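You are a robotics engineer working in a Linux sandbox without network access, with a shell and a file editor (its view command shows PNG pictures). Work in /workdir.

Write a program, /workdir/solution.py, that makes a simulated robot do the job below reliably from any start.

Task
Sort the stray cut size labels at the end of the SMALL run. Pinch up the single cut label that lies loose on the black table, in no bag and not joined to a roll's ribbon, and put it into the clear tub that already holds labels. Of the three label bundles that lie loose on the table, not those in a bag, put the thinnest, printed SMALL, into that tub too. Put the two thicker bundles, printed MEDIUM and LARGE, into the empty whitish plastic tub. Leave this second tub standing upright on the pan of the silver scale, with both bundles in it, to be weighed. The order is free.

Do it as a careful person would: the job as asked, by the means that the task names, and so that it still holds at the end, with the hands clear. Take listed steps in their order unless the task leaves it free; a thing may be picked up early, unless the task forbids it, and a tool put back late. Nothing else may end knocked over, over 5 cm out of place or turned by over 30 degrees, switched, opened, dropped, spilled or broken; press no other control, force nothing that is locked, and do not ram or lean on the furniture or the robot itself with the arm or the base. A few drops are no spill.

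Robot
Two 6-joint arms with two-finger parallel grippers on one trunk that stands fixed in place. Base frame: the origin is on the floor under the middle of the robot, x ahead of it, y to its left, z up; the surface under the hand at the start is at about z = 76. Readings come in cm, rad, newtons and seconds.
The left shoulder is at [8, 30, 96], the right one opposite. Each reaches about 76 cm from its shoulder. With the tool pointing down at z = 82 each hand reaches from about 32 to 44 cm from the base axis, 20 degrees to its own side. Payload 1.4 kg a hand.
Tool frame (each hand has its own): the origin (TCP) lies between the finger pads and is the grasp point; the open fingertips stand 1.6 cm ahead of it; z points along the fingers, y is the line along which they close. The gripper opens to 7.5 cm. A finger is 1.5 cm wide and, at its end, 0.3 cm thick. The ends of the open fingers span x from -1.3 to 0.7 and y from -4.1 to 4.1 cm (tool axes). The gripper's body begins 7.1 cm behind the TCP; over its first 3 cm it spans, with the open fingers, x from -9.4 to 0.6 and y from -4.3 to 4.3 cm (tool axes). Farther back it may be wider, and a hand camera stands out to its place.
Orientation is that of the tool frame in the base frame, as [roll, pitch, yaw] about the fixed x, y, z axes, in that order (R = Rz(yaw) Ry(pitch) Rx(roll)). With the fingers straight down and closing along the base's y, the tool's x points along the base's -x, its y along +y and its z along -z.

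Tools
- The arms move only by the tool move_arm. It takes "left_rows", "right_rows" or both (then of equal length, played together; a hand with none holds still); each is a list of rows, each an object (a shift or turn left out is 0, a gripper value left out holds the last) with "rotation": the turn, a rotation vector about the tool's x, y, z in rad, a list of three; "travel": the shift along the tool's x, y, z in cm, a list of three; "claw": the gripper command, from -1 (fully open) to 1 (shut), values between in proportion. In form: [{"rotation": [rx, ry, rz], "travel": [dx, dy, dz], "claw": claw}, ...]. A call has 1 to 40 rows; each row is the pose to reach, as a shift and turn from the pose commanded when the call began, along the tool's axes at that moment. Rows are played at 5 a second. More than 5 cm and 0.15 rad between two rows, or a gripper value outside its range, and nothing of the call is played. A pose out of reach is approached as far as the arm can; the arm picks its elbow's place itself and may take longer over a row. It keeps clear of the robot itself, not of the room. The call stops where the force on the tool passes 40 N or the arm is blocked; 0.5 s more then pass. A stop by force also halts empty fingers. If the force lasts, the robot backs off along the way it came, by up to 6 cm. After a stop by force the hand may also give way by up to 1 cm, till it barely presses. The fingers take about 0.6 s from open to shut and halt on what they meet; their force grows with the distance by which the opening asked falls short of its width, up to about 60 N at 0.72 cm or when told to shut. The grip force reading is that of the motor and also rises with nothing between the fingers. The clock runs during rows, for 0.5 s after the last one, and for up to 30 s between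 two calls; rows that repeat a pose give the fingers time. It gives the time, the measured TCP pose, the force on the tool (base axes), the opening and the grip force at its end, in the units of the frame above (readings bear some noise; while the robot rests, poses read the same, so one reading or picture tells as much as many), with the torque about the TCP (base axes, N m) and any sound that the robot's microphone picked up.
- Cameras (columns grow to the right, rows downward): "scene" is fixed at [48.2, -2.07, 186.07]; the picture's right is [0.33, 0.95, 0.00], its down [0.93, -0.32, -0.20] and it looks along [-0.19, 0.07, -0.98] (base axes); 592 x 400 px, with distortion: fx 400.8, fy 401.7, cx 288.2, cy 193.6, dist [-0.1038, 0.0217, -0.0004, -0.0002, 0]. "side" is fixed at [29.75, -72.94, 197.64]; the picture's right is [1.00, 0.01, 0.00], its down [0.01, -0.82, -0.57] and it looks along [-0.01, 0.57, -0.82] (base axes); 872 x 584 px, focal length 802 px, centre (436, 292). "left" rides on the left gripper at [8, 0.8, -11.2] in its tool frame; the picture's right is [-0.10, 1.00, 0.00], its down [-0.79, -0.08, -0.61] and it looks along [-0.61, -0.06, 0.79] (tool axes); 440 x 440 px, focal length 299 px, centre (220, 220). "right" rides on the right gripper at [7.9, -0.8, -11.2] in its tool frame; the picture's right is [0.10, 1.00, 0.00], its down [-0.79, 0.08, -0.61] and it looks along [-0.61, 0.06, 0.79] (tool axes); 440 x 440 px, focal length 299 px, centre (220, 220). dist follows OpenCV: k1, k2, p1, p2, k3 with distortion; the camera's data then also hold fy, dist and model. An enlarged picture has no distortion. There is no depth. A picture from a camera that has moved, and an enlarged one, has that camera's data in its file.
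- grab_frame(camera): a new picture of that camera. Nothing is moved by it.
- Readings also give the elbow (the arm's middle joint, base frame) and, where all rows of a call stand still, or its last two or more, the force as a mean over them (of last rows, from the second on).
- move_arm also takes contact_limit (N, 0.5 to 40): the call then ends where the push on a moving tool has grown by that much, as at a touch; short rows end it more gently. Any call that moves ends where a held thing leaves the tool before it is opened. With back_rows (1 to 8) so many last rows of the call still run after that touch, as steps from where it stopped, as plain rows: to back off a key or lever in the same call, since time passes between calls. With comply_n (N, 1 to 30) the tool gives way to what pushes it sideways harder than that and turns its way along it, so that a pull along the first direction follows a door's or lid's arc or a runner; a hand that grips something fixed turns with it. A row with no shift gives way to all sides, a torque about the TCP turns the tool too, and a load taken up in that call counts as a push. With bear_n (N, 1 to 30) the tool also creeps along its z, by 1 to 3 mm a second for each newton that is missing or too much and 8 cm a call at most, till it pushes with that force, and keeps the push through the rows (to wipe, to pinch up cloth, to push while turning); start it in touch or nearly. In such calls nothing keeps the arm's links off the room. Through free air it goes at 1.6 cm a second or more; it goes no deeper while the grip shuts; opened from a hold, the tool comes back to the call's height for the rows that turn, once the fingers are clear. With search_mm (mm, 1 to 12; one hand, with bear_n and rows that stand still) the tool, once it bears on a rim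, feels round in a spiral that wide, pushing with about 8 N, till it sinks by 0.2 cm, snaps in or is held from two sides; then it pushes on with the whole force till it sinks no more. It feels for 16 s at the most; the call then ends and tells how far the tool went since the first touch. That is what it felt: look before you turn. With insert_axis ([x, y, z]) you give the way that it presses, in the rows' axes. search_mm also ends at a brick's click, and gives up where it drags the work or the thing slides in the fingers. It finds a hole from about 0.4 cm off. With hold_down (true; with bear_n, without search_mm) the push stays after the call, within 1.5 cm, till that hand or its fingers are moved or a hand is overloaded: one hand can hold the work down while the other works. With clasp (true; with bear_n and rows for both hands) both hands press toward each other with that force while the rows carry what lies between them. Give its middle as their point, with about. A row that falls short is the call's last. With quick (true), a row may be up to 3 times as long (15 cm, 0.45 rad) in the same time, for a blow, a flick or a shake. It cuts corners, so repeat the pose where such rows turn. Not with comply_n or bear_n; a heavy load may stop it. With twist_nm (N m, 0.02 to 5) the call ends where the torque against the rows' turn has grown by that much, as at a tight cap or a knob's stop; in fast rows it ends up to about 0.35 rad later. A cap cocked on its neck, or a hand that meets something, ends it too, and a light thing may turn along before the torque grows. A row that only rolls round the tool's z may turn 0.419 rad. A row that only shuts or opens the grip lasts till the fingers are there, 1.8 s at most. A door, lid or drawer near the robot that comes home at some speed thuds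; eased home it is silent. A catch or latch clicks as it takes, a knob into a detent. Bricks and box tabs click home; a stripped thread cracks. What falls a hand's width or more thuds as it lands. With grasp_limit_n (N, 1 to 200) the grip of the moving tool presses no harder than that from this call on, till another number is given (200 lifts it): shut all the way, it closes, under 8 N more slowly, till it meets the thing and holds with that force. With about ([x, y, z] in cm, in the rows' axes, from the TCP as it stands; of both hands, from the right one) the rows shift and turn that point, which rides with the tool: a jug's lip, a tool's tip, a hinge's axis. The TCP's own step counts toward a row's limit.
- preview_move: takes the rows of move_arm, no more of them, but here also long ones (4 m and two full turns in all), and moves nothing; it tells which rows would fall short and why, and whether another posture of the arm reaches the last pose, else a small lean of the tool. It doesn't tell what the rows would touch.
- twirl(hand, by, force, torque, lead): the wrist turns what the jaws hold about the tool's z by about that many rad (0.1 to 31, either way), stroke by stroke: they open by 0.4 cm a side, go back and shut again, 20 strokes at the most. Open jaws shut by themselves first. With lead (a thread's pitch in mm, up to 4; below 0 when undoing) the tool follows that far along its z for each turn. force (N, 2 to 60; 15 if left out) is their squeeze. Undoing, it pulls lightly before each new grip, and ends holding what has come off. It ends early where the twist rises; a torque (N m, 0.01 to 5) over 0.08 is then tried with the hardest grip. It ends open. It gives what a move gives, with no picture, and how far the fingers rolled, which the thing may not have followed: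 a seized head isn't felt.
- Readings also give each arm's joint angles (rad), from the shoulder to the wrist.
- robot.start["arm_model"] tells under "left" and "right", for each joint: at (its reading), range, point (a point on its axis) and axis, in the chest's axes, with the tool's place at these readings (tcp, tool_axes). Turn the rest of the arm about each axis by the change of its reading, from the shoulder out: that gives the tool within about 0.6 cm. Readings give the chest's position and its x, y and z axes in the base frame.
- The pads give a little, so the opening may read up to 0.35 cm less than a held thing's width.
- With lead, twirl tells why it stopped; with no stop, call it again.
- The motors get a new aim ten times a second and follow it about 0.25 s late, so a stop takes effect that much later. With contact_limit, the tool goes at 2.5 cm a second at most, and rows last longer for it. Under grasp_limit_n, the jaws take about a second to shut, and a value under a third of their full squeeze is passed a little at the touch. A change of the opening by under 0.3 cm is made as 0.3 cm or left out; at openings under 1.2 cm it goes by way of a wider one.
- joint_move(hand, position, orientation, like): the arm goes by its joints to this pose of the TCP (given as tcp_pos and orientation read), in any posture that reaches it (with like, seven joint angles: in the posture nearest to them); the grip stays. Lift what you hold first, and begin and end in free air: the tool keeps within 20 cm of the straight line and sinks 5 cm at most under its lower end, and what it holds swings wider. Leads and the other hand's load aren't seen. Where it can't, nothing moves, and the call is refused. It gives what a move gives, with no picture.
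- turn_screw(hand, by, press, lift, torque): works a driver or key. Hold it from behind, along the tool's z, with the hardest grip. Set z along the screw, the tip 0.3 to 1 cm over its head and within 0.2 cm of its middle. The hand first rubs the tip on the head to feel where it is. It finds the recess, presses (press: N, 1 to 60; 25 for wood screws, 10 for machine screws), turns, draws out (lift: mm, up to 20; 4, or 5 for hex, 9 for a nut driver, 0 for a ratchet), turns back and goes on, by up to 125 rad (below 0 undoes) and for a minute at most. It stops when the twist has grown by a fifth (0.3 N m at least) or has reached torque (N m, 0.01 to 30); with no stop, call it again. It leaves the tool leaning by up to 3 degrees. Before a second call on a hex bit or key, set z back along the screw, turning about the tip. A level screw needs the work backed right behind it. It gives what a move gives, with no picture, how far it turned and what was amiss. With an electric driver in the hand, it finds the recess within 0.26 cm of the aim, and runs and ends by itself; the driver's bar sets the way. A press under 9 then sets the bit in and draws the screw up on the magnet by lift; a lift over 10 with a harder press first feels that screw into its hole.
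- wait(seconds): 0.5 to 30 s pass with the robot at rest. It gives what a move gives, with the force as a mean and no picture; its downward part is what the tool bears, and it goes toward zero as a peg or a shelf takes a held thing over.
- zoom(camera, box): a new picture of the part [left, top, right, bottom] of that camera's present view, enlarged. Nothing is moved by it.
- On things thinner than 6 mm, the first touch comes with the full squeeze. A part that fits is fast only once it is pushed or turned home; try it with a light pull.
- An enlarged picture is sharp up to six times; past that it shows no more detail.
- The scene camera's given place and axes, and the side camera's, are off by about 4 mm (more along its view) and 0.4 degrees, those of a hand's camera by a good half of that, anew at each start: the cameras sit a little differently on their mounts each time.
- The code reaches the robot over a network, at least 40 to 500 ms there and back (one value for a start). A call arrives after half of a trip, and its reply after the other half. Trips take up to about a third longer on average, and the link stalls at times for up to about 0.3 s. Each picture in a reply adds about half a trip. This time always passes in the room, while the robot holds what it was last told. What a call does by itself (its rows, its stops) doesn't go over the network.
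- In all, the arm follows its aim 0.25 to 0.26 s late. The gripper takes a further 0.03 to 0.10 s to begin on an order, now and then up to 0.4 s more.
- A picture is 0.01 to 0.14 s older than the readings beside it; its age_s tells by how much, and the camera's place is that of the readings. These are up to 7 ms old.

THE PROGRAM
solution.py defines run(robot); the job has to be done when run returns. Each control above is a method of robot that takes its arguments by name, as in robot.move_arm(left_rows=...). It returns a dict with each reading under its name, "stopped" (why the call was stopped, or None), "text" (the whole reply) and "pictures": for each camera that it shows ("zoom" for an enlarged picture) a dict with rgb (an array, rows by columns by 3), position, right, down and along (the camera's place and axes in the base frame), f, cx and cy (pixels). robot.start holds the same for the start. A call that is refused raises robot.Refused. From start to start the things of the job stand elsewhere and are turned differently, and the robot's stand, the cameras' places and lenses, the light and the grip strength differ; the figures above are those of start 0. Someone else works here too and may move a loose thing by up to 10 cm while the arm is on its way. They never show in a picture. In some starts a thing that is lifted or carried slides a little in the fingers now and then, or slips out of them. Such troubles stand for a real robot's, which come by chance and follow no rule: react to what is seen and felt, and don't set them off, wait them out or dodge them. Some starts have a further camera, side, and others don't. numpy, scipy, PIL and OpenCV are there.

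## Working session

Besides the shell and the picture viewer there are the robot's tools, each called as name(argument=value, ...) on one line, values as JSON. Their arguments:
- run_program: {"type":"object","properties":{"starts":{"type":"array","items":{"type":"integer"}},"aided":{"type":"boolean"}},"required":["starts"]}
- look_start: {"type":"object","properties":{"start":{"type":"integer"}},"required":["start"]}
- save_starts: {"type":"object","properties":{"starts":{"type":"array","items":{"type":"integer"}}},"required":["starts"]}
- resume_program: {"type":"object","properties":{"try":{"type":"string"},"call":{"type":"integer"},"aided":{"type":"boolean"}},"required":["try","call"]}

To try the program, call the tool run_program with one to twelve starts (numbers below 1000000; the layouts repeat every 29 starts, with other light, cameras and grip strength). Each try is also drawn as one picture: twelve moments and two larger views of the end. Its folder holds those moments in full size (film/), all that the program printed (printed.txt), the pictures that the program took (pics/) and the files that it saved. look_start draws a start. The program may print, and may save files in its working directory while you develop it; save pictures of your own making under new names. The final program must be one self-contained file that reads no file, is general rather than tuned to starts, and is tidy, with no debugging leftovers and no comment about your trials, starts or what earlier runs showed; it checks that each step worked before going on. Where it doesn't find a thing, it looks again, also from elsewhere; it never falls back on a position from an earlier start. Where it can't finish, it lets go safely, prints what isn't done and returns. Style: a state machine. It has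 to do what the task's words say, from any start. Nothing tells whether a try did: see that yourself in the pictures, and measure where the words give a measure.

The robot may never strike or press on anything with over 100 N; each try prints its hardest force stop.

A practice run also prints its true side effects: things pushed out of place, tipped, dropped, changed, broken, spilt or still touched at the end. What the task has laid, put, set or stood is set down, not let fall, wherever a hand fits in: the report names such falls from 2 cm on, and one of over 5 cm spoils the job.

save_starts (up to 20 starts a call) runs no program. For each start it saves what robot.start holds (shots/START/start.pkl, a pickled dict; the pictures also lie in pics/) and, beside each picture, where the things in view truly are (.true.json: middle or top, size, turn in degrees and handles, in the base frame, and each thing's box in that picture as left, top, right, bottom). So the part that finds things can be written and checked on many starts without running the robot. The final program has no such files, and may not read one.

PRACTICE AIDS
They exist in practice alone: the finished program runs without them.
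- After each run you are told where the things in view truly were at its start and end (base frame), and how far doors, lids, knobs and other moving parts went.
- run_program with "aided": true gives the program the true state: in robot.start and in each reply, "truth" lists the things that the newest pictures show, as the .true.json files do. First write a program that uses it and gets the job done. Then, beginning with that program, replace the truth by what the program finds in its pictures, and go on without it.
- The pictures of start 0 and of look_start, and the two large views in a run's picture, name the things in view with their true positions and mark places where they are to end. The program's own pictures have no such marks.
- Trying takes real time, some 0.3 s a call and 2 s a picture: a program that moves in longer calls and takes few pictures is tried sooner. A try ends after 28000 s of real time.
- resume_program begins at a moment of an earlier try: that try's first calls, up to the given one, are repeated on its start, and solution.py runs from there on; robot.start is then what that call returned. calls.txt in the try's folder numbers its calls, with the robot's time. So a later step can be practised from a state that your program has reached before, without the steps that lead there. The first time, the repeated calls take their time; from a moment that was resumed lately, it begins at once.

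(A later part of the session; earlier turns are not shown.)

```bash
cd /workdir; cat src/p1*; cat src/p3*
```

```text
import contextlib
import copy
import itertools
from collections import Counter, namedtuple

import cv2
import numpy as np
from scipy import ndimage
from scipy.linalg import block_diag
from scipy.spatial.transform import Rotation

def log(*a): print(*a, file=open("log.txt", "a"))  # BUILD: drop
def truth(reply, keys=("single", "bundle", "tub")): return " ".join(t["name"].replace("bundle of ", "")[:9] + str(t["centre"]).replace(" ", "") + str(t.get("tilt") or "") for t in reply.get("truth", []) if any(k in t["name"] for k in keys))  # BUILD: drop
UP = np.array([0.0, 0.0, 1.0])
TABLE = 76.0
LABEL_LENGTH, LABEL_WIDTH, LABEL_THICKNESS = 5.6, 3.5, 0.03
BAR_FROM, BAR_TO, BAR_HALF = 0.33, 1.05, 1.58
TUB_HEIGHT, TUB_RIM, TUB_BORE, TUB_FOOT, TUB_LIP = 11.8, 7.28, 6.89, 6.3, 0.35


def turn(vector):
    """Rotation matrix of a rotation vector."""
    return cv2.Rodrigues(np.asarray(vector, float))[0]


def turn_vector(matrix):
    return Rotation.from_matrix(matrix).as_rotvec()


def heading(angle):
    return np.array([np.cos(angle), np.sin(angle), 0.0])


def wrap(angle):
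    return (angle + np.pi) % (2 * np.pi) - np.pi


def finger_corners(opening, side):
    """The outlines of a finger's inner and outer face in the tool frame."""
    profile = [(0.7, 1.6, 0.35), (-1.3, 1.6, 0.35), (-5.7, -4.0, 1.8), (-9.4, -5.9, 2.4),
               (-9.4, -7.0, 2.4), (0.7, -7.0, 2.4), (0.7, -5.9, 2.4)]
    return np.array([[(x, side * (opening / 2 + outer * thick), z) for x, z, thick in profile] for outer in (0, 1)])


class View:
    """A picture and its camera. A hand camera's view also knows the tool that carries it."""

    def __init__(self, picture, camera=None, tool=None, opening=None):
        self.camera = camera
        self.rgb = picture["rgb"].astype(np.float32)
        self.grey = self.rgb.mean(axis=2)
        self.position = np.array(picture["position"], float)
        self.axes = np.array([picture["right"], picture["down"], picture["along"]], float)
        self.focal = np.array([picture["f"], picture.get("fy", picture["f"])], float)
        self.centre = np.array([picture["cx"], picture["cy"]], float) - 0.5
        self.distortion = picture.get("dist")
        self.tool, self.opening = tool, opening
        self.read = self.position, self.axes
        self.open = np.ones(self.grey.shape, np.uint8)
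        if tool is not None:
            self.mask_fingers()

    def mask_fingers(self):
        tcp, axes = self.tool
        body = np.array([(x, y, z) for x in (0.7, -9.4) for y in (-7, 7) for z in (-6.3, -11)])
        for part in (finger_corners(self.opening, -1), finger_corners(self.opening, 1), body):
            outline = cv2.convexHull(self.project(tcp + part.reshape(-1, 3) @ axes.T).astype(np.int32))
            cv2.fillConvexPoly(self.open, outline, 0)
        self.open = cv2.erode(self.open, np.ones((9, 9), np.uint8))

    def correct(self, error):
        """Puts the camera where it is if the hand is turned by error[:3] and higher by error[3] than read."""
        tcp, rotation = self.tool[0], turn(error[:3])
        self.position = tcp + error[3] * UP + rotation @ (self.read[0] - tcp)
        self.axes = self.read[1] @ rotation.T

    def project(self, points):
        local = (np.asarray(points, float) - self.position) @ self.axes.T
        flat = local[..., :2] / np.maximum(local[..., 2:], 0.5)
        if self.distortion is not None:
            k1, k2, p1, p2 = self.distortion[:4]
            x, y = flat[..., 0], flat[..., 1]
            r2 = x * x + y * y
            gain = 1 + k1 * r2 + k2 * r2 * r2
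            flat = np.stack([x * gain + 2 * p1 * x * y + p2 * (r2 + 2 * x * x),
                             y * gain + p1 * (r2 + 2 * y * y) + 2 * p2 * x * y], axis=-1)
        return flat * self.focal + self.centre

    def sample(self, image, pixels, outside=0):
        pixels = pixels.astype(np.float32)
        grid = pixels if pixels.ndim == 3 else pixels[None]
        values = cv2.remap(image, grid, None, cv2.INTER_LINEAR, borderValue=outside)
        return values if pixels.ndim == 3 else values[0]

    def sees(self, pixels):
        return self.sample(self.open, pixels) > 0

    def pixel_size(self, point):
        return np.linalg.norm(point - self.position) / self.focal[0]
from p2_vision import *  # BUILD: drop

POINTING_DOWN = np.diag([-1.0, 1.0, -1.0])
FULL_OPENING = 7.5
FINGERTIP = np.array([-0.3, 0.0, 1.6])
TRAVEL_HEIGHT = 96.0


def attitude(yaw, pitch=0.0, roll=0.0):
    """Tool axes: down and turned by yaw. Pitch lowers the camera's side, roll leans the jaws sideways."""
    return turn(yaw * UP) @ turn([0, -pitch, 0]) @ turn([roll, 0, 0]) @ POINTING_DOWN


def behind(axes):
    """The level direction from the fingers toward the hand's camera."""
    return np.append(axes[:2, 0] / np.linalg.norm(axes[:2, 0]), 0)


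def claw(opening):
    return float(np.clip(1 - 2 * opening / FULL_OPENING, -1, 1))


class Setback(Exception):
    """A step did not work out as it should."""


class Kinematics:
    """The six moving joints of one arm, from the robot's own model of it."""

    JOINTS = [0, 1, 3, 4, 5, 6]

    def __init__(self, model, chest):
        self.rest, self.limits, self.points, self.axes = (
            np.array(model[key], float)[self.JOINTS] for key in ("at", "range", "point", "axis"))
        self.points += chest
        self.limits[2, 0] = 0.45
        self.tcp = np.array(model["tcp"]) + chest
        self.tool = Rotation.from_matrix(np.array(model["tool_axes"]).T).as_matrix()

    def azimuth(self, position):
        return np.arctan2(position[1] - self.points[0, 1], position[0] - self.points[0, 0])

    def forward(self, angles):
        rotation, shift, axes, points = np.eye(3), np.zeros(3), [], []
        for axis, point, change in zip(self.axes, self.points, angles - self.rest):
            axes.append(rotation @ axis)
            points.append(rotation @ point + shift)
            rotation = rotation @ turn(axis * change)
            shift = points[-1] - rotation @ point
        position, axes = rotation @ self.tcp + shift, np.array(axes)
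        return position, rotation @ self.tool, np.vstack([np.cross(axes, position - points).T, 20 * axes.T])

    def margin(self, position, axes):
        """The least room that any joint has left at this pose; negative if it is out of reach."""
        azimuth = self.azimuth(position)
        angles = np.array([azimuth * self.axes[0, 2], 0.3, 1.8, 0.9, 1.57, 0.0])
        angles[5] = wrap(np.arctan2(-axes[0, 1], axes[1, 1]) - azimuth) * np.sign(self.axes[5, 2])
        for _ in range(25):
            reached, reached_axes, jacobian = self.forward(angles)
            miss = np.concatenate([position - reached, 20 * cv2.Rodrigues(axes @ reached_axes.T)[0].ravel()])
            if np.abs(miss).max() < 0.05:
                return min((angles - self.limits[:, 0]).min(), (self.limits[:, 1] - angles).min())
            step = jacobian.T @ np.linalg.solve(jacobian @ jacobian.T + 0.5 * np.eye(6), miss)
            angles += step * min(1.0, 0.5 / np.abs(step).max())
        return -1.0


class Arm:
    """One arm. Poses given to it and by it are true ones: the error of its readings is allowed for."""

    def __init__(self, robot, name):
        self.robot, self.name = robot, name
        self.kinematics = Kinematics(robot.start["arm_model"][name], np.array(robot.start["chest position"]))
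        self.reply = robot.start
        self.error = np.zeros(4)
        self.covariance = None
        self.doubt()

    def reading(self, key):
        return self.reply[f"{self.name}_{key}"]

    @property
    def opening(self):
        return self.reading("opening")

    def read_pose(self):
        return np.array(self.reading("tcp_pos")), Rotation.from_euler("xyz", self.reading("orientation")).as_matrix()

    def error_frame(self, position):
        """The pose error swings round with the arm; this takes it into the base frame."""
        return block_diag(turn(self.kinematics.azimuth(position) * UP), 1.0)

    def pose(self):
        position, axes = self.read_pose()
        error = self.error_frame(position) @ self.error
        return position + error[3] * UP, turn(error[:3]) @ axes

    def as_read(self, position, axes):
        error = self.error_frame(position) @ self.error
        return position - error[3] * UP, turn(-error[:3]) @ axes

    def tip(self):
        position, axes = self.pose()
        return position + axes @ FINGERTIP

    def reaches(self, position, axes, room=0.05):
        return self.kinematics.margin(*self.as_read(position, axes)) > room

    def eased(self, position, axes):
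        """The axes, leaning outward as far as the wrist needs to reach the position."""
        across = heading(self.kinematics.azimuth(position) - np.pi / 2)
        for lean in np.arange(0, 0.8, 0.04):
            if self.reaches(position, turn(lean * across) @ axes):
                return turn(lean * across) @ axes
        return axes

    def lean_and_yaw(self, position, axes):
        lean = np.cross(-UP, axes[:, 2])
        lean *= np.arccos(np.clip(-axes[2, 2], -1, 1)) / (np.linalg.norm(lean) + 1e-9)
        level = turn(-lean) @ axes
        azimuth = self.kinematics.azimuth(position)
        return np.append(lean[:2], azimuth + wrap(np.arctan2(-level[0, 1], level[1, 1]) - azimuth))

    def rows(self, position, axes, pace):
        """Rows of a straight, smoothly started and ended move, at about `pace` cm a row."""
        here, here_axes = self.pose()
        first, last = self.lean_and_yaw(here, here_axes), self.lean_and_yaw(position, axes)
        read, read_axes = self.read_pose()
        count = max(np.linalg.norm(position - here) / pace, np.linalg.norm(last - first) / 0.1)
        share = np.linspace(0, 1, int(count) + 3)[1:]
        rows, before = [], (np.zeros(3), np.zeros(3))
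        for s in share - 0.1 * np.sin(2 * np.pi * share) / 2:
            point, angles = here + s * (position - here), first + s * (last - first)
            point, facing = self.as_read(point, self.eased(point, turn([*angles[:2], 0]) @ attitude(angles[2])))
            shift, spin = read_axes.T @ (point - read), Rotation.from_matrix(read_axes.T @ facing)
            step = Rotation.from_rotvec(before[1]).inv() * spin
            parts = int(max(step.magnitude() / 0.14, np.linalg.norm(shift - before[0]) / 4.8)) + 1
            for part in np.arange(1, parts + 1) / parts:
                rotation = Rotation.from_rotvec(before[1]) * Rotation.from_rotvec(part * step.as_rotvec())
                rows.append({"travel": (before[0] + part * (shift - before[0])).tolist(),
                             "rotation": rotation.as_rotvec().tolist()})
            before = shift, spin.as_rotvec()
        return rows

    def play(self, rows, **options):
        before = self.read_pose()[0]
        self.reply = self.robot.move_arm(**{f"{self.name}_rows": rows}, **options)
        moved = np.linalg.norm(self.read_pose()[0] - before)
        self.covariance += np.diag([0.003, 0.003, 0.002, 0.06]) ** 2 * min(moved, 25.0)
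        if self.reply["stopped"]: log("   stop", self.name, self.tip().round(1), self.reading("ft_force"), self.opening, self.reply["stopped"][:170])  # BUILD: drop
        return self.reply["stopped"]

    def move(self, position, axes, pace=3.0, within=np.inf, **options):
        """Moves there, then corrects what the soft joints left till it is `within` cm. Returns why it stopped."""
        for _ in range(5):
            rows = self.rows(position, axes, pace)
            stopped = self.play(rows[:40], **options)
            if stopped:
                return stopped
            here, here_axes = self.pose()
            askew = np.linalg.norm(turn_vector(here_axes.T @ self.eased(position, axes)))
            if len(rows) <= 40 and max(np.linalg.norm(here - position), 7 * askew) < within:
                break
        return None

    def go(self, position, axes, **options):
        """A move through free air."""
        stopped = self.move(position, axes, **options)
        if stopped:
            raise Setback(f"the {self.name} arm {stopped}")

    def feel(self, position, axes, within=0.35, resting=np.inf):
        """Moves there slowly, giving up where it is blocked or rests with that force. Returns how far short it is."""
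        short = np.inf
        for _ in range(4):
            self.move(position, axes, pace=1.5, contact_limit=16)
            before, short = short, np.linalg.norm(self.pose()[0] - position)
            if short > within: log('   feel', (self.pose()[0] - position).round(2), self.reading('ft_force'), self.reading('joint angles'), self.reply['text'][:0])  # BUILD: drop
            if short < within or before - short < 0.15 or (short < 2.5 and self.reading("ft_force")[2] > resting):
                break
        return short

    def shift(self, offset, **options):
        position, axes = self.pose()
        self.go(position + offset, axes, **options)

    def rise(self):
        """Draws the hand straight up, above everything on the table."""
        below = TRAVEL_HEIGHT - self.pose()[0][2]
        if below > 1.0:
            self.shift(below * UP, pace=2.0, within=1.0)

    def travel(self, position, axes):
        self.rise()
        self.go(position, axes, within=1.5)

    def park(self):
        """Swings the arm out of the scene camera's way."""
        side = 1 if self.name == "left" else -1
        position = np.array([20.0, 54.0 * side, 99.0])
        if np.linalg.norm(self.pose()[0] - position) > 3:
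            self.travel(position, attitude(1.05 * side, 0.17))

    def grip(self, opening, **options):
        return self.play([{"claw": claw(opening)}] * 3, **options)

    def look(self):
        reply = self.robot.grab_frame(camera=self.name)
        if truth(reply): log("     T", truth(reply))  # BUILD: drop
        view = View(reply["pictures"][self.name], self.name, self.read_pose(), self.opening)
        view.correct(self.error_frame(view.tool[0]) @ self.error)
        return view

    def doubt(self):
        """Forgets how sure the error of the readings was."""
        self.covariance = np.diag([0.06, 0.06, 0.03, 0.7]) ** 2

    @property
    def in_doubt(self):
        return self.covariance[0, 0] > 0.05 ** 2

    def sight(self, thing, tolerance):
        """The thing as this hand sees it, if it is about where expected. This also teaches the readings' error."""
        view = self.look()
        frame = self.error_frame(view.tool[0])
        error, covariance = frame @ self.error, frame @ self.covariance @ frame.T
        spread = np.sqrt(np.diag(covariance))
        guesses = [np.zeros(4)]
        if self.in_doubt:
            steps = itertools.product(np.linspace(-1.6, 1.6, 5), np.linspace(-1.6, 1.6, 5), [0], (-1.2, 0, 1.2))
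            guesses = sorted(np.array(list(steps)), key=np.linalg.norm)
        fits = []
        for guess, searching in [(guesses[0], False)] + [(guess, True) for guess in guesses]:
            view.correct(error + guess * spread)
            seen = thing.search(view) if searching else copy.deepcopy(thing)
            found = fit(view, seen, 0.8, error + guess * spread, covariance)
            if np.linalg.norm(found[0][:3]) < 0.2 and abs(found[0][3]) < 2.2:
                fits.append((seen, *found))
                if seen.support > 0.88:
                    break
        if not fits:
            return None
        seen, error, covariance = max(fits, key=lambda entry: entry[0].support)
        log("  sight", type(thing).__name__, seen.pose[:3].round(2).tolist(), "n", len(fits), "s %.2f" % seen.support, np.degrees(error[:2]).round(1), error[3].round(2), self.tip().round(1))  # BUILD: drop
        if seen.support < thing.least_support or seen.distance(thing) > tolerance:
            return None
        self.error, self.covariance = frame.T @ error, frame.T @ covariance @ frame
        return seen
```

```bash
cd /workdir; cat src/p2*
```

```text
from p1_geometry import *  # BUILD: drop

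THICKNESS = {"SMALL": 1.6, "MEDIUM": 2.4, "LARGE": 3.2}
ITEMS = {"label", *THICKNESS}
SCALE_LENGTH, SCALE_WIDTH, SCALE_HEIGHT, PAN_OFFSET = 21.9, 16.8, 1.8, 1.9
ROLL_RADIUS, ROLL_CORE, ROLL_HEIGHT, RIBBON_ROLL_HEIGHT = 5.6, 1.7, 10.5, 5.4


def line_edge(start, end, bright, level=1.0, step=0.25):
    """Samples of a straight edge: u, v, level (0 foot, 1 top) and the way to its bright side."""
    start, end = np.array(start, float), np.array(end, float)
    share = np.linspace(0.08, 0.92, max(2, int(np.linalg.norm(end - start) / step)))[:, None]
    return np.hstack([start + (end - start) * share, np.tile([level, *bright], (len(share), 1))])


def ring_edge(radius, outward):
    angle = np.linspace(0, 2 * np.pi, int(radius * 16), endpoint=False)
    spoke = np.column_stack([np.cos(angle), np.sin(angle)])
    return np.column_stack([radius * spoke, np.ones(len(angle)), outward * spoke])


class Thing:
    """An upright thing. Its pose is x, y, yaw, height and the level that it stands on."""

    def __init__(self, xy, yaw, height, level=TABLE):
        self.pose = np.array([xy[0], xy[1], yaw, height, level], float)
        self.slack = np.array([5.0, 5.0, 0.5, 0.001, 0.001])
        self.match = self.support = 0.0
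        self.roughness, self.least_support = 0.08, 0.45

    xy = property(lambda self: self.pose[:2].copy())
    yaw = property(lambda self: self.pose[2])
    height = property(lambda self: self.pose[3])
    level = property(lambda self: self.pose[4])
    top = property(lambda self: np.append(self.xy, self.level + self.height))

    def place(self, local):
        """Base-frame points of (u, v, share of the height)."""
        local = np.asarray(local, float)
        cos, sin = np.cos(self.yaw), np.sin(self.yaw)
        u, v, share = local[..., 0], local[..., 1], local[..., 2]
        return np.stack([self.pose[0] + u * cos - v * sin, self.pose[1] + u * sin + v * cos,
                         self.level + share * self.height], axis=-1)

    def turned(self, xy, yaws):
        """Copies of it at that place, one for each yaw."""
        copies = [copy.deepcopy(self) for _ in yaws]
        for thing, yaw in zip(copies, yaws):
            thing.pose[:3] = xy[0], xy[1], yaw
        return copies

    def distance(self, other):
        return np.linalg.norm(self.xy - other.xy)

    def resize(self, eye, height, level):
        """Gives it another height and level, keeping its top on the same line of sight."""
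        sight = self.top - eye
        self.pose[:2] += sight[:2] * (level + height - self.top[2]) / sight[2]
        self.pose[3:] = height, level

    def box_clearance(self, points, length, width):
        local = np.abs((points - self.top) @ turn(self.yaw * UP))
        return np.max([local[:, 0] - length / 2, local[:, 1] - width / 2, points[:, 2] - self.top[2]], axis=0)


class Tub(Thing):
    def __init__(self, xy, level=TABLE):
        super().__init__(xy, 0.0, TUB_HEIGHT, level)
        self.slack[2] = 0.001

    def edges(self, eye=None):
        """Both sides of the rim's lip: the lower edge where a side faces the eye, else the upper one."""
        edges = np.vstack([ring_edge(TUB_RIM, -1), ring_edge(TUB_BORE, 1)])
        if eye is not None:
            edges[((eye[:2] - self.xy - edges[:, :2]) * edges[:, 3:]).sum(axis=1) > 0, 2] += TUB_LIP / self.height
        return edges

    def search(self, view):
        return search_outline(view, [self], self.xy, 24)[0]

    def beyond_wall(self, points):
        """How far each point is outside the middle of the wall, and how far above the rim."""
        wall = np.interp(points[:, 2], (self.level, self.top[2]), (TUB_FOOT, TUB_BORE + 0.2))
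        return np.linalg.norm(points[:, :2] - self.xy, axis=1) - wall, points[:, 2] - self.top[2]

    def clearance(self, points):
        across, above = self.beyond_wall(points)
        return np.maximum(across - 0.2, above)

    def wall_clearance(self, points):
        across, above = self.beyond_wall(points)
        return np.hypot(across, np.maximum(above, 0)) - 0.2


class Roll(Thing):
    def __init__(self, xy):
        super().__init__(xy, 0.0, ROLL_HEIGHT)

    def edges(self, eye=None):
        return np.vstack([ring_edge(ROLL_RADIUS, -1)] + 3 * [ring_edge(ROLL_CORE, 1)])

    def clearance(self, points):
        across = np.linalg.norm(points[:, :2] - self.xy, axis=1) - ROLL_RADIUS
        return np.maximum(across, points[:, 2] - self.top[2]) - 0.3


class Scale(Thing):
    """Its yaw points from the display toward the pan."""

    def __init__(self, xy, yaw=0.0):
        super().__init__(xy, yaw, SCALE_HEIGHT)

    @property
    def pan(self):
        return self.place([PAN_OFFSET, 0, 1])

    def clearance(self, points):
        return self.box_clearance(points, SCALE_LENGTH, SCALE_WIDTH)

    def edges(self, eye=None):
        a, b = SCALE_LENGTH / 2, SCALE_WIDTH / 2
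        return np.vstack([edge for s in (-1, 1) for edge in (
            line_edge((s * a, 1 - b), (s * a, b - 1), (-s, 0), step=0.5),
            line_edge((1 - a, s * b), (a - 1, s * b), (0, -s), step=0.5))])


class Stack(Thing):
    """A label or a bundle of them. Its yaw points to the end with the dark bar."""

    def __init__(self, xy, yaw, height, level=TABLE, length=LABEL_LENGTH, width=LABEL_WIDTH, printed=True):
        super().__init__(xy, yaw, height, level)
        self.length, self.width, self.printed = length, width, printed
        self.roughness = 0.15 if height > 0.5 else 0.03
        self.least_support = 0.6 if printed else 0.45
        self.free_end = -1

    def corners(self):
        a, b = self.length / 2, self.width / 2
        return np.array([(a, -b), (a, b), (-a, b), (-a, -b)])

    def clearance(self, points):
        return self.box_clearance(points, self.length, self.width)

    def edges(self, eye=None):
        """The outline as seen from the eye (without one, that of the top), and the dark bar."""
        eye = np.zeros(2) if eye is None else (turn(-self.yaw * UP) @ (eye - self.top))[:2]
        corners, edges = self.corners(), []
        for k, normal in enumerate(np.array([(1, 0), (0, 1), (-1, 0), (0, -1)])):
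            faces_eye = (eye - corners[k]) @ normal > 0
            edges.append(line_edge(corners[k], corners[(k + 1) % 4], -normal, 0.0 if faces_eye else 1.0))
        if self.printed:
            edges.append(line_edge((BAR_TO, -BAR_HALF), (BAR_TO, BAR_HALF), (1, 0)))
            edges += [line_edge((BAR_FROM, s * BAR_HALF), (BAR_TO, s * BAR_HALF), (0, s)) for s in (-1, 1)]
        return np.vstack(edges)

    def search(self, view):
        """Where it shows best. A blank one is easily mistaken, so near places are preferred for it."""
        models = self.turned(self.xy, self.yaw + np.radians(np.arange(-12, 13, 4)))
        top = TopView(view, self.xy, 17, self.top[2], 0.12)
        remote = 0 if self.printed else 0.04 * np.linalg.norm(top.xy - self.xy, axis=2)
        return top.best(models, top.sketch_match(models) - remote, 1, 3.0)[0]

    def sketch(self, eye, step):
        """How it looks in a top view at the height of its top: picture and mask."""
        fine = step / 3
        half = 3 * int(np.ceil((4.2 + self.height * 0.5) / step)) + 1
        canvas = np.zeros((2 * half + 1, 2 * half + 1), np.float32)

        def paint(corners, tone, shift=(0, 0)):
            flat = corners @ turn(self.yaw * UP)[:2, :2].T
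            points = np.vstack([flat, flat + shift]) / fine + half
            cv2.fillConvexPoly(canvas, cv2.convexHull(np.round(points).astype(np.int32)), tone)

        sight = eye - self.top
        paint(self.corners(), 0.6, sight[:2] * self.height / (sight[2] + self.height))
        paint(self.corners(), 1.0)
        if self.printed:
            paint(np.array([(u, v) for u in (BAR_FROM, BAR_TO) for v in (-BAR_HALF, BAR_HALF)]), 0.25)
        size = len(canvas) // 3
        picture = cv2.resize(canvas, (size, size), interpolation=cv2.INTER_AREA)
        return picture, ndimage.distance_transform_edt(picture < 0.1) * step < 0.65


class TopView:
    """A view resampled onto a level plane: columns run along x, rows along y."""

    def __init__(self, view, centre, size, z, step):
        xs, ys = (c + np.arange(-int(s / 2 / step), int(s / 2 / step) + 1) * step
                  for c, s in zip(centre, np.broadcast_to(size, 2)))
        self.xy = np.stack(np.meshgrid(xs, ys), axis=-1)
        self.step, self.z, self.eye = step, z, view.position
        pixels = view.project(np.dstack([self.xy, np.full(self.xy.shape[:2], z)]))
        coarser = step / view.pixel_size(np.array([centre[0], centre[1], z]))
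        rgb = cv2.GaussianBlur(view.rgb, (0, 0), 0.4 * coarser) if coarser > 1.2 else view.rgb
        self.rgb = view.sample(rgb, pixels)
        self.grey = self.rgb.mean(axis=2)
        self.seen = cv2.erode(view.sees(pixels).astype(np.uint8), np.ones((5, 5), np.uint8)).astype(np.float32)

    @staticmethod
    def correlate(image, kernel):
        return cv2.filter2D(image, -1, kernel.astype(np.float32), borderType=cv2.BORDER_CONSTANT)

    def edge_match(self, things):
        """For each thing, the share of its edges that the picture bears out at each place."""
        rgb = cv2.GaussianBlur(self.rgb, (0, 0), 0.7)
        slope = np.gradient(rgb, axis=1) + 1j * np.gradient(rgb, axis=0)
        field = (slope ** 2).sum(axis=2) / ((np.abs(slope) ** 2).sum(axis=2) + 25) * self.seen
        matches = []
        for thing in things:
            edges = thing.edges()
            cells = (thing.place(edges[:, :3])[:, :2] - thing.xy) / self.step
            half = int(np.abs(cells).max()) + 4
            column, row = np.round(cells + half).astype(int).T
            doubled = 2 * (np.arctan2(edges[:, 4], edges[:, 3]) + thing.yaw)
            kernels = np.zeros((3, 2 * half + 1, 2 * half + 1), np.float32)
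            for kernel, weight in zip(kernels, (np.cos(doubled), np.sin(doubled), 1.0)):
                np.add.at(kernel, (row, column), weight / len(edges))
            cos, sin, count = (cv2.GaussianBlur(kernel, (0, 0), 0.7) for kernel in kernels)
            hits = self.correlate(field.real.astype(np.float32), cos) + self.correlate(field.imag.astype(np.float32), sin)
            matches.append(hits / np.maximum(self.correlate(self.seen, count), 0.7))
        return np.array(matches)

    def sketch_match(self, stacks):
        """For each stack, the normalised correlation of its sketch with the picture at each place."""
        grey, matches = self.grey * self.seen, []
        for stack in stacks:
            picture, mask = stack.sketch(self.eye, self.step)
            picture = (picture - picture[mask].mean()) * mask
            count = np.maximum(self.correlate(self.seen, mask), 1)
            mean = self.correlate(grey, mask) / count
            spread = np.maximum(self.correlate(grey * grey, mask) - count * mean ** 2, 150 * count)
            product = self.correlate(grey, picture) - mean * self.correlate(self.seen, picture)
            matches.append(product / np.sqrt(spread * (picture ** 2).sum()))
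        return np.array(matches)

    def peaks(self, score, count, apart):
        """The cells with the highest score that lie so far apart, best first."""
        score = score.copy()
        for _ in range(count):
            cell = np.unravel_index(score.argmax(), score.shape)
            yield cell
            score[np.linalg.norm(self.xy - self.xy[cell], axis=2) < apart] = -1

    def best(self, things, matches, count, apart):
        """Copies of the things at the best-matching places, best first."""
        found = []
        for cell in self.peaks(matches.max(axis=0), count, apart):
            scores = matches[:, cell[0], cell[1]]
            thing = copy.deepcopy(things[scores.argmax()])
            thing.pose[:2], thing.match = self.xy[cell], float(scores.max())
            found.append(thing)
        return found

    def covered_by(self, thing):
        """The cells where the camera sees the thing."""
        sight = np.dstack([self.xy, np.full(self.grey.shape, self.z)]).reshape(-1, 3) - self.eye
        gaps = [thing.clearance(self.eye + sight * (z - self.eye[2]) / (self.z - self.eye[2]))
                for z in np.linspace(thing.level, thing.top[2], 5)]
        return (np.min(gaps, axis=0) < 0.4).reshape(self.grey.shape)


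def find_edges(view, thing, edges, reach):
    """Looks across each edge for a rise in brightness: (in view, found, pixel, normal)."""
    local, bright = edges[:, :3], np.column_stack([edges[:, 3:], np.zeros(len(edges))])
    pixels = view.project(thing.place(local))
    along = view.project(thing.place(local + 0.05 * np.cross(UP, bright))) - pixels
    along /= np.linalg.norm(along, axis=1, keepdims=True) + 1e-9
    normal = along[:, ::-1] * [-1, 1]
    normal *= np.sign(((view.project(thing.place(local + 0.05 * bright)) - pixels) * normal).sum(1))[:, None]
    offsets = np.arange(-reach - 1.5, reach + 1.6, 0.5)
    probes = pixels[:, None] + offsets[:, None] * normal[:, None]
    profile = sum(view.sample(view.grey, probes + k * along[:, None]) for k in (-1.5, 0, 1.5)) / 3
    rise, offsets = 2 * ndimage.gaussian_filter1d(profile, 1.5, axis=1, order=1)[:, 3:-3], offsets[3:-3]
    peak = np.clip((rise * np.exp(-0.5 * (offsets / reach) ** 2)).argmax(axis=1), 1, len(offsets) - 2)
    before, at, after = (rise[np.arange(len(peak)), peak + k] for k in (-1, 0, 1))
    shift = offsets[peak] + 0.5 * np.clip(0.5 * (before - after) / np.minimum(before - 2 * at + after, -1e-6), -1, 1)
    visible = view.sees(probes).all(axis=1)
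    return visible, visible & (at > 2.5), pixels + normal * shift[:, None], normal


def fit(view, thing, reach, error=None, covariance=None):
    """Moves the thing till its edges lie on those of the picture, searching `reach` cm around them.

    Given the hand's pose error and its covariance, these are refined too and returned.
    thing.support becomes the share of its edges that fit.
    """
    start = thing.pose.copy() if error is None else np.concatenate([thing.pose, error])
    prior = np.diag(thing.slack ** -2.0)
    if error is not None:
        prior = block_diag(prior, np.linalg.inv(covariance))
    values, pixel = start.copy(), view.pixel_size(thing.top)
    tolerance = max(1.0, 0.08 / pixel)

    def apply(state):
        thing.pose = state[:5].copy()
        if error is not None:
            view.correct(state[5:])

    for span in np.geomspace(max(reach / pixel, 2.5 * tolerance), 2.5 * tolerance, 7):
        apply(values)
        noise = max(0.6, thing.roughness / pixel, 0.2 * span)
        edges = thing.edges(view.position)
        _, found, pixels, normal = find_edges(view, thing, edges, span)

        def misfit(state):
            apply(state)
            return ((view.project(thing.place(edges[found, :3])) - pixels[found]) * normal[found]).sum(axis=1)

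        residual = misfit(values)
        jacobian = np.column_stack([(misfit(values + step) - residual) / 1e-4 for step in 1e-4 * np.eye(len(values))])
        change = np.zeros(len(values))
        for _ in range(4):
            weight = 1 / noise ** 2 / (1 + ((residual + jacobian @ change) / (0.3 * span)) ** 2)
            information = jacobian.T @ (jacobian * weight[:, None]) + prior
            change = -np.linalg.solve(information, jacobian.T @ (weight * residual) + prior @ (values - start))
        values = values + change
    apply(values)
    edges = thing.edges(view.position)
    visible, found, pixels, _ = find_edges(view, thing, edges, 2.5 * tolerance)
    close = np.linalg.norm(view.project(thing.place(edges[:, :3])) - pixels, axis=1) < 1.5 * tolerance
    thing.support = (found & close).sum() / max(visible.sum(), 0.6 * len(edges))
    return values[5:], np.linalg.inv(information)[5:, 5:]


def fit_from_afar(view, thing, reach):
    """A fit that allows for the camera being nearer or farther than it is said to be."""
    level, slack = thing.level, thing.slack[4]
    thing.slack[4] = 1.0
    fit(view, thing, reach)
    thing.slack[4] = slack
    thing.resize(view.position, thing.height, level)


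def patch(view, thing, us, vs, share=1.0):
    """The picture's colours on a grid of the thing's own coordinates: rows along u, columns along v."""
    v, u = np.meshgrid(vs, us)
    return view.sample(view.rgb, view.project(thing.place(np.dstack([u, v, np.full(u.shape, share)]))))


def read_word(view, stack):
    """How well each size word matches the print on the stack's dark bar."""
    step = 0.035
    bar = patch(view, stack, np.arange(1.17, 0.22, -step), np.arange(1.3, -1.3, -step)).mean(axis=2)
    scores = {}
    for word, height in (("SMALL", 0.40), ("MEDIUM", 0.34), ("LARGE", 0.40)):
        canvas = np.zeros((80, 400), np.uint8)
        cv2.putText(canvas, word, (10, 60), cv2.FONT_HERSHEY_SIMPLEX, 2, 255, 7)
        x, y, w, h = cv2.boundingRect(canvas)
        scores[word] = 0.0
        for width in (1.68, 1.76, 1.84):
            letters = cv2.resize(canvas[y:y + h, x:x + w].astype(np.float32),
                                 (round(width / step), round(height / step)), interpolation=cv2.INTER_AREA)
            letters = cv2.GaussianBlur(np.pad(letters, 1), (0, 0), 0.9)
            scores[word] = max(scores[word], float(cv2.matchTemplate(bar, letters, cv2.TM_CCOEFF_NORMED).max()))
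    return scores


def band_redness(view, stack):
    """How much redder than the rest the reddest stripe across the stack's middle is."""
    stripes = np.median(patch(view, stack, np.arange(-0.9, 0.9, 0.04), np.linspace(-0.4, 0.4, 21) * stack.width), axis=1)
    white = np.percentile(stripes, 70, axis=0) + 1
    return float((stripes[:, 0] / white[0] - (stripes[:, 1:] / white[1:]).mean(axis=1)).max())


def dark_surround(view, stack):
    """The share of the stack's outline that has bare black table beside it."""
    edges = stack.edges(view.position)
    edges = edges[(np.abs(edges[:, 0]) > stack.length / 2 - 0.01) | (np.abs(edges[:, 1]) > stack.width / 2 - 0.01)]
    beside = view.project(stack.place(np.column_stack([edges[:, :2] - 0.7 * edges[:, 3:], edges[:, 2]])))
    white = np.median(patch(view, stack, np.linspace(-2.4, 0, 9), np.linspace(-0.4, 0.4, 9) * stack.width))
    return float((view.sample(view.grey, beside) < 0.4 * white).mean())


def free_end(view, stack):
    """The end of the stack, 1 or -1, that has more bare table before it."""
    us, vs = np.linspace(0.4, 2, 9) + stack.length / 2, np.linspace(-1.8, 1.8, 19)
    return min((-1, 1), key=lambda end: patch(view, stack, end * us, vs).mean())


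def clutter(view, tub):
    """How much fine pattern shows on the tub's floor."""
    grid = np.arange(-3.5, 3.5, 0.1)
    floor = patch(view, tub, grid, grid, 0.04).mean(axis=2)
    return float(np.median(np.abs(cv2.GaussianBlur(floor, (0, 0), 1) - cv2.GaussianBlur(floor, (0, 0), 4))))


def face_display(view, scale):
    """Turns the scale so that the end with the display and the button lies behind. Returns their contrast."""
    display = np.vstack([line_edge((-8.55 + 1.2 * s, -3), (-8.55 + 1.2 * s, 3), (s, 0)) for s in (-1, 1)]
                        + [line_edge((-9.75, 3 * s), (-7.35, 3 * s), (0, s)) for s in (-1, 1)])
    button = ring_edge(1.0, 1) + [-8.5, -5.5, 0, 0, 0]
    contrast = []
    for end in (np.array([1, 1, 1]), np.array([-1, -1, 1])):
        contrast.append(0.0)
        for edges in (display, button):
            across = np.column_stack([0.35 * edges[:, 3:], np.zeros(len(edges))])
            inside, outside = (view.sample(view.grey, view.project(scale.place(end * (edges[:, :3] + s * across))))
                               for s in (-1, 1))
            contrast[-1] += abs(np.median(inside - outside))
    if contrast[1] > contrast[0]:
        scale.pose[2] += np.pi
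    return max(contrast)


def search_stacks(view, model, centre, size, count=1, step=0.12):
    """The places and turns where a stack like the model shows best."""
    models = model.turned(centre, np.radians(np.arange(0, 360, 10)))
    top = TopView(view, centre, size, model.top[2], step)
    return top.best(models, top.sketch_match(models), count, 3.0)


def search_fallen(view, name, point):
    """The outline near the point that best fits the item, lying on any face or, if it is the label, creased."""
    if name == "label":
        shapes = [(length, LABEL_WIDTH, 0.4) for length in (3.0, 3.8, 4.4, 5.0, LABEL_LENGTH)]
    else:
        shapes = [(LABEL_LENGTH, LABEL_WIDTH, THICKNESS[name]), (LABEL_LENGTH, THICKNESS[name], LABEL_WIDTH),
                  (LABEL_WIDTH, THICKNESS[name], LABEL_LENGTH)]
    found = []
    for length, width, height in shapes:
        models = Stack(point, 0, height, TABLE, length, width, False).turned(point, np.radians(np.arange(0, 180, 4)))
        top = TopView(view, point, 14, TABLE + height, 0.1)
        found += top.best(models, top.edge_match(models) - 0.03 * ((top.xy - point) ** 2).sum(axis=2), 1, 3.0)
    stack = max(found, key=lambda stack: stack.match * (stack.length + stack.width) ** 0.3)
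    if name == "label" and stack.length < 4:
        face = patch(view, stack, np.linspace(-1.2, 1.2, 25), np.linspace(-1.2, 1.2, 25)).mean(axis=2)
        stack.pose[2] += np.pi / 2 * (face.mean(axis=0).std() > face.mean(axis=1).std())
    if name == "label" or dark_surround(view, stack) < 0.5:
        stack.roughness, stack.slack[4] = 0.35, 0.001 if name == "label" else 0.8
    stack.free_end = free_end(view, stack) if stack.length == LABEL_LENGTH else 0
    return stack


def search_outline(view, models, centre, size, count=1, step=0.2):
    """The places where the edges of one of the models show best."""
    top = TopView(view, centre, size, models[0].top[2], step)
    return top.best(models, top.edge_match(models), count, 8.0)
```

```bash
cd /workdir; cat src/p4* src/p5*; cat dev/x_drop2.py
```

```text
from p3_arm import *  # BUILD: drop

Grasp = namedtuple("Grasp", "spin pitch roll shift opening")
Entry = namedtuple("Entry", "offset axes height")
Carry = namedtuple("Carry", "bearing side pitch spin")


def along_outline(corners):
    """Closely spaced points on the closed line through the corners."""
    corners = np.asarray(corners, float)
    return np.vstack([np.linspace(a, b, 2 + int(np.linalg.norm(b - a) / 0.35))
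                      for a, b in zip(corners, np.roll(corners, -1, axis=0))])


def box_outline(xs, ys, zs):
    loop = ((0, 0), (0, 1), (1, 1), (1, 0))
    faces = [[(x, ys[i], zs[k]) for i, k in loop] for x in xs] + [[(xs[i], y, zs[k]) for i, k in loop] for y in ys]
    return np.vstack([along_outline(face) for face in faces])


def hand_outline(opening):
    """Points on the fingers, body, camera and wrist, in the tool frame."""
    fingers = [along_outline(face) for side in (-1, 1) for face in finger_corners(opening, side)]
    boxes = [box_outline((-9.4, 0.6), (-4.3, 4.3), (-7.1, -9)), box_outline((-9.4, -7.4), (-1.4, 1.4), (-9, -11)),
             box_outline((-1.5, 8), (-1.6, 1.6), (-11.5, -12.5)), box_outline((7.1, 10.3), (-2.4, 2.4), (-10.4, -13.6))]
    wrist = [2.9 * heading(angle) + [-4.4, 0, z] for angle in np.arange(0, 6.2, 0.3) for z in np.arange(-20, -9, 1.0)]
    return np.vstack(fingers + boxes + [wrist])


def room(points, obstacles):
    """The least clearance of the points from the obstacles and from the robot's own stand."""
    stand = np.maximum(points[:, 0] - 16, points[:, 2] - 90)
    return min(gaps.min() for gaps in [stand] + [thing.clearance(points) for thing in obstacles])


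def span(stack, spin):
    """The stack's size between the jaws."""
    return stack.length if abs(np.sin(spin)) > 0.5 else stack.width


def grasp_pose(stack, grasp):
    """The pose in which the pads close on the stack's sides, and how much of its height they cover."""
    axes = attitude(stack.yaw + grasp.spin, grasp.pitch, grasp.roll)
    lowest_corner = abs(axes[2, 0]) + abs(axes[2, 1]) * grasp.opening / 2
    tip = max(stack.height - 2.0, lowest_corner - 0.1)
    cover = stack.height - tip - abs(axes[2, 1]) * span(stack, grasp.spin) / 2
    depth = max(stack.height - tip, 0) / 2
    middle = stack.place([0, 0, 0]) + (tip + depth) * UP + grasp.shift * heading(stack.yaw)
    return middle - axes @ (FINGERTIP + depth / axes[2, 2] * UP), axes, cover


def backed_off(position, axes, height):
    """The point behind the position, along the fingers, that lies higher by so much."""
    return position + axes[:, 2] * height / axes[2, 2]


def grasp_choices(stack):
    if stack.height < 0.5:
        shift, opening = (0.85 * stack.free_end, 5.3) if stack.length == LABEL_LENGTH else (0, 7.0)
        return [Grasp(side * np.pi / 2, pitch, 0, shift, opening) for side in (-1, 1) for pitch in (0, 0.14)]
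    leans = itertools.product(np.radians([-10, 0, 10, 20, 30]), np.radians([-21, -14, -7, 0, 7, 14, 21]))
    return [Grasp(spin, pitch, roll, shift, opening)
            for (pitch, roll), spin in itertools.product(leans, np.arange(4) * np.pi / 2)
            for shift in ((0, -1, 1) if span(stack, spin + np.pi / 2) > 5 else (0,))
            for opening in {min(span(stack, spin) + play, 7.3) for play in (1.8, 2.9)}]


def plan_grasp(arm, stack, obstacles, failed):
    """The best reachable grasp, chiefly by the room around the hand on its way in: (merit, grasp)."""
    outlines, rated = {}, []
    obstacles = [thing for thing in obstacles if thing.distance(stack) < 25]
    for grasp in grasp_choices(stack):
        position, axes, cover = grasp_pose(stack, grasp)
        twist = abs(wrap(stack.yaw + grasp.spin - arm.kinematics.azimuth(position)))
        if twist > 2.1 or (cover < 0.7 and stack.height > 0.5):
            continue
        if grasp.opening not in outlines:
            outlines[grasp.opening] = hand_outline(grasp.opening)
        points = position + outlines[grasp.opening] @ axes.T
        gap = min(room(backed_off(points, axes, height), obstacles) for height in (0, 2, 4.5, 8))
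        width = span(stack, grasp.spin)
        merit = min(gap, 1.3) + min(gap, 0.5) + 0.15 * (grasp.opening - width) + 0.5 * min(cover, 1.3)
        cost = 1.3 * abs(grasp.pitch - 0.05 * stack.height) + 2 * abs(grasp.roll) + 0.25 * abs(grasp.shift)
        cost += 0.3 * sum((grasp.spin == other.spin) + (grasp == other) for other in failed)
        if gap > -0.3:
            rated.append((merit - cost - 0.1 * twist - (1.0 if width > 5 else 0), grasp))
    for merit, grasp in sorted(rated, reverse=True):
        position, axes, _ = grasp_pose(stack, grasp)
        if all(arm.reaches(backed_off(position, axes, height), axes, 0.08) for height in (0, 7)):
            return merit, grasp
    return -np.inf, None


def plan_entry(arm, tub, floor, load, opening, obstacles):
    """The pose, relative to the tub, that brings the load (points in the tool frame) nearest to rest on the floor."""
    hand = np.vstack([hand_outline(opening), load])
    azimuth, rated = arm.kinematics.azimuth(tub.top), []
    for swing, pitch, ahead in itertools.product((0, -0.4, 0.4), np.radians(np.arange(14, 39, 3)), np.arange(-0.5, 2.1, 0.5)):
        axes = attitude(azimuth + swing, pitch)
        position = tub.top + ahead * heading(azimuth + swing) - axes @ FINGERTIP
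        points, load_heights = position + hand @ axes.T, (position + load @ axes.T)[:, 2]
        sink, deepest = 4.0, load_heights.min() - floor
        while sink < deepest and tub.wall_clearance(points - (sink + 0.2) * UP).min() > 0.5:
            sink = min(sink + 0.2, deepest)
        if room(points - sink * UP, obstacles) > 0.7:
            cost = load_heights.mean() - sink + 0.25 * abs(ahead) + abs(swing) + abs(pitch - 0.42)
            rated.append((cost, Entry(position - sink * UP - tub.top, axes, load_heights.mean() - sink - floor)))
    for _, entry in sorted(rated, key=lambda pair: pair[0]):
        position = tub.top + entry.offset
        if all(arm.reaches(np.append(position[:2], z), entry.axes) for z in (position[2], tub.top[2] + 1)):
            return entry
    return None


def rim_pose(tub, bearing, side, pitch):
    """The pose that pinches the tub's wall at that bearing from its middle."""
    taper = np.arctan((TUB_BORE + 0.2 - TUB_FOOT) / TUB_HEIGHT)
    axes = turn(taper * heading(bearing + np.pi / 2)) @ attitude(bearing + side * np.pi / 2, pitch)
    return tub.top + TUB_BORE * heading(bearing) - 1.3 * UP, axes


def plan_carry(arm, tub, goal, obstacles):
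    """Bearing, side and pitch of a rim pinch, and the tub's turn on its way, that the arm reaches at both ends."""
    hand, rated = hand_outline(3.6), []
    for bearing, side, pitch in itertools.product(np.radians(np.arange(0, 360, 15)), (-1, 1), np.radians([10, 18, 26, 34])):
        position, axes = rim_pose(tub, bearing, side, pitch)
        if abs(wrap(bearing + side * np.pi / 2 - arm.kinematics.azimuth(position))) > 1.7:
            continue
        if room(position + hand @ axes.T, obstacles) < 1.0 or not arm.reaches(position + 4.5 * UP, axes, 0.15):
            continue
        for spin in (0, -0.35, 0.35):
            position, axes = rim_pose(goal, bearing + spin, side, pitch)
            margin = arm.kinematics.margin(position + 2.5 * UP, axes)
            if margin > 0.03:
                rated.append((min(margin, 0.35) - 0.5 * abs(pitch - 0.32) - 0.2 * abs(spin), Carry(bearing, side, pitch, spin)))
    return max(rated)[1] if rated else None
from p4_plan import *  # BUILD: drop


class Scene:
    """Where the things stand, as far as the cameras have shown them."""

    CENTRE, SIZE = (47.0, 0.0), (70.0, 110.0)
    NEAR_CENTRE, NEAR_SIZE = (42.0, 0.0), (50.0, 104.0)

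    def __init__(self, robot):
        self.robot = robot
        self.view = None
        self.things = {}
        self.seen = set()
        self.last_seen = {}

    def __getitem__(self, name):
        return self.things[name]

    def note(self, name, thing):
        self.things[name] = thing
        self.seen.add(name)

    def obstacles(self, *besides):
        return [thing for name, thing in self.things.items() if name not in besides and name != "label"]

    def grab(self, camera):
        reply = self.robot.grab_frame(camera=camera)
        if truth(reply): log("     T", truth(reply))  # BUILD: drop
        return View(reply["pictures"][camera], camera)

    def closer(self, view, point, times):
        """An enlarged picture around the point. A hand's view is close enough as it is."""
        if view.tool is not None:
            return view
        size = np.array(view.grey.shape[::-1])
        corner = np.clip(view.project(point) - size / times / 2, 0, size - size / times)
        box = [int(value) for value in (*corner, *(corner + size / times))]
        return View(self.robot.zoom(camera=view.camera, box=box)["pictures"]["zoom"])

    def survey(self, wanted):
        """Looks over the table with the scene camera."""
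        self.view, self.seen = self.grab("scene"), set()
        self.things = {name: thing for name, thing in self.things.items() if name not in ITEMS}
        self.scan(self.view, wanted)
        self.last_seen.update({name: (self.view, dict(self.things)) for name in self.seen & ITEMS})
        for name in sorted(set(wanted) & set(self.last_seen) - self.seen):
            self.find_fallen(name)

    def scan(self, view, wanted):
        """Looks in this view for whatever has not been seen since the survey began."""
        if "scale" not in self.seen:
            self.find_scale(view)
        if not {"label tub", "spare tub"} <= self.seen:
            self.find_tubs(view)
        if "roll" not in self.seen:
            roll = search_outline(view, [Roll(self.CENTRE)], self.CENTRE, self.SIZE)[0]
            if roll.match > 0.6:
                self.note("roll", roll)
        self.find_stacks(view, set(wanted) & ITEMS)

    def unmoved(self, view, name):
        if name not in self.things:
            return False
        thing = copy.deepcopy(self[name])
        fit_from_afar(view, thing, 0.5)
        return thing.support > 0.45 and thing.distance(self[name]) < 0.3

    def find_scale(self, view):
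        if self.unmoved(view, "scale"):
            return self.seen.add("scale")
        models = Scale(self.CENTRE).turned(self.CENTRE, np.radians(np.arange(0, 180, 3)))
        for scale in search_outline(view, models, self.CENTRE, self.SIZE, 3, 0.35):
            close = self.closer(view, scale.top, 2.5)
            fit_from_afar(close, scale, 1.0)
            contrast = face_display(close, scale)
            log("  scale", scale.pan.round(1), round(scale.match, 2), round(scale.support, 2), np.round(contrast))  # BUILD: drop
            if scale.support > 0.45 and contrast > 25:
                return self.note("scale", scale)

    def off_pan(self, tub):
        return np.linalg.norm(tub.xy - self["scale"].pan[:2]) if "scale" in self.things else np.inf

    def find_tubs(self, view):
        names = ["label tub", "spare tub"]
        self.seen.update(name for name in names if self.unmoved(view, name))
        for tub in search_outline(view, [Tub(self.CENTRE)], self.CENTRE, self.SIZE, 4):
            missing = [name for name in names if name not in self.seen]
            if not missing or any(tub.distance(self[name]) < 8 for name in names if name in self.seen):
                continue
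            if self.off_pan(tub) < 7:
                tub.resize(view.position, TUB_HEIGHT, self["scale"].top[2])
            close = self.closer(view, tub.top, 3.5)
            fit_from_afar(close, tub, 1.0)
            log("  tub", tub.top.round(1), round(tub.match, 2), round(tub.support, 2), round(clutter(close, tub), 1))  # BUILD: drop
            if set(names) <= set(self.things):
                name = min(names, key=lambda name: tub.distance(self[name]))
            else:
                name = "label tub" if clutter(close, tub) > 2.0 else "spare tub"
            if tub.support > 0.42 and name in missing:
                self.note(name, tub)

    def find_stacks(self, view, wanted):
        for guess in search_stacks(view, Stack(self.CENTRE, 0, 1.5), self.NEAR_CENTRE, self.NEAR_SIZE, 10, 0.25):
            if guess.match < (0.75 if wanted <= self.seen else 0.5) or dark_surround(view, guess) < 0.3:
                continue
            if any(self[name].clearance(guess.top[None])[0] < 0 for name in self.seen):
                continue
            close = self.closer(view, guess.top, 5)
            stack = search_stacks(close, guess, guess.xy, 11)[0]
            fit(close, stack, 0.6)
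            words = read_word(close, stack)
            word = max(words, key=words.get)
            name = word if band_redness(close, stack) > 0.08 else "label"
            stack.resize(close.position, THICKNESS.get(name, LABEL_THICKNESS), TABLE)
            fit(close, stack, 0.6)
            dark = dark_surround(close, stack)
            if stack.support > 0.5 and words[word] > 0.45: log("  stack", name, stack.xy.round(1), "m %.2f %.2f s %.2f" % (guess.match, stack.match, stack.support), word, np.round(list(words.values()), 2), "red %.2f dark %.2f" % (band_redness(close, stack), dark))  # BUILD: drop
            loose = dark > 0.7 and stack.support > 0.88 if name == "label" else dark > 0.4 and stack.support > 0.55
            if words[word] > 0.55 and loose and name not in self.seen:
                stack.free_end = free_end(close, stack)
                self.note(name, stack)
            elif words[word] > 0.7 and name == "label" and 0.5 < stack.support < 0.8 and dark > 0.55:
                stack.resize(close.position, RIBBON_ROLL_HEIGHT, TABLE)
                self.note("ribbon roll", stack)

    def find_fallen(self, name):
        """Looks for an item where the picture has changed since it last lay with its print up."""
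        view, things = self.last_seen[name]
        before, now = (TopView(each, self.NEAR_CENTRE, self.NEAR_SIZE, TABLE + 1.5, 0.3) for each in (view, self.view))
        black = np.percentile(now.grey, 30)
        before.grey[now.covered_by(things[name])] = black
        change = np.abs(now.grey - before.grey) * (now.grey > black + 30)
        for other in self.seen:
            if other not in things or self[other].distance(things[other]) > 0.7:
                change[now.covered_by(self[other])] = 0
        amount = cv2.GaussianBlur(change, (0, 0), 1.3 / now.step)
        for cell in now.peaks(amount, 3, 6.0):
            point = np.append(now.xy[cell], now.z)
            if amount[cell] < 20 or any(thing.clearance(point[None])[0] < 0 for thing in self.obstacles("scale")):
                continue
            stack = search_fallen(self.closer(self.view, point, 5), name, point[:2])
            log("  fallen", name, point.round(1), round(amount[cell]), stack.pose.round(1), stack.length, stack.width, round(stack.match, 2), np.median(change[now.covered_by(stack)]).round())  # BUILD: drop
            if stack.match > 0.5 and np.median(change[now.covered_by(stack)]) > 13:
                return self.note(name, stack)

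    def floor_picture(self, tub_name):
        """What the last survey showed of the tub's floor."""
        grid = np.arange(-4.5, 4.6, 0.3)
        return patch(self.view, self[tub_name], grid, grid, 0.15).mean(axis=2)

    def free_spots(self, near):
        """Places on the bare table, no nearer to its edge than `near`: roomy and close ones first."""
        top = TopView(self.view, self.CENTRE, self.SIZE, TABLE, 0.5)
        grey = ndimage.median_filter(top.grey, 3)
        bare = (grey < 1.5 * np.percentile(grey, 30) + 15) & (top.seen > 0)
        space = ndimage.distance_transform_edt(bare) * top.step
        merit = np.minimum(space, 9) - 0.15 * np.linalg.norm(top.xy - near, axis=2)
        usable = (space > 5) & (top.xy[..., 0] > near[0] - 1) & (np.abs(top.xy[..., 1]) < 48)
        usable[::2] = usable[:, ::2] = False
        return top.xy[usable][np.argsort(-merit[usable])]


_deposit = Job.deposit
def deposit(self):
    self.dropped = getattr(self, "dropped", set())
    if self.item in self.dropped:
        return _deposit(self)
    self.dropped.add(self.item)
    arm = self.arm
    rng = np.random.default_rng(int(abs(arm.pose()[0][0]) * 1e4))
    tub = self.scene[HOME[self.item]]
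    goal_axes = attitude(arm.kinematics.azimuth(tub.top), 0.42)
    goal = tub.top + 5 * behind(goal_axes) + 8.5 * UP
    arm.rise()
    share = rng.uniform(0.0, 0.55 if self.item == "label" else 0.8)
    rows = arm.rows(goal, goal_axes, 3.0)
    k = int(share * len(rows))
    rows = rows[:k + 4]
    for row in rows[k:]:
        row["claw"] = claw(self.load.width + 2.5)
    arm.play(rows[:40])
    arm.grip(0)
    log("DROP", self.item, round(share, 2))
    raise Setback("provoked drop")
Job.deposit = deposit
```

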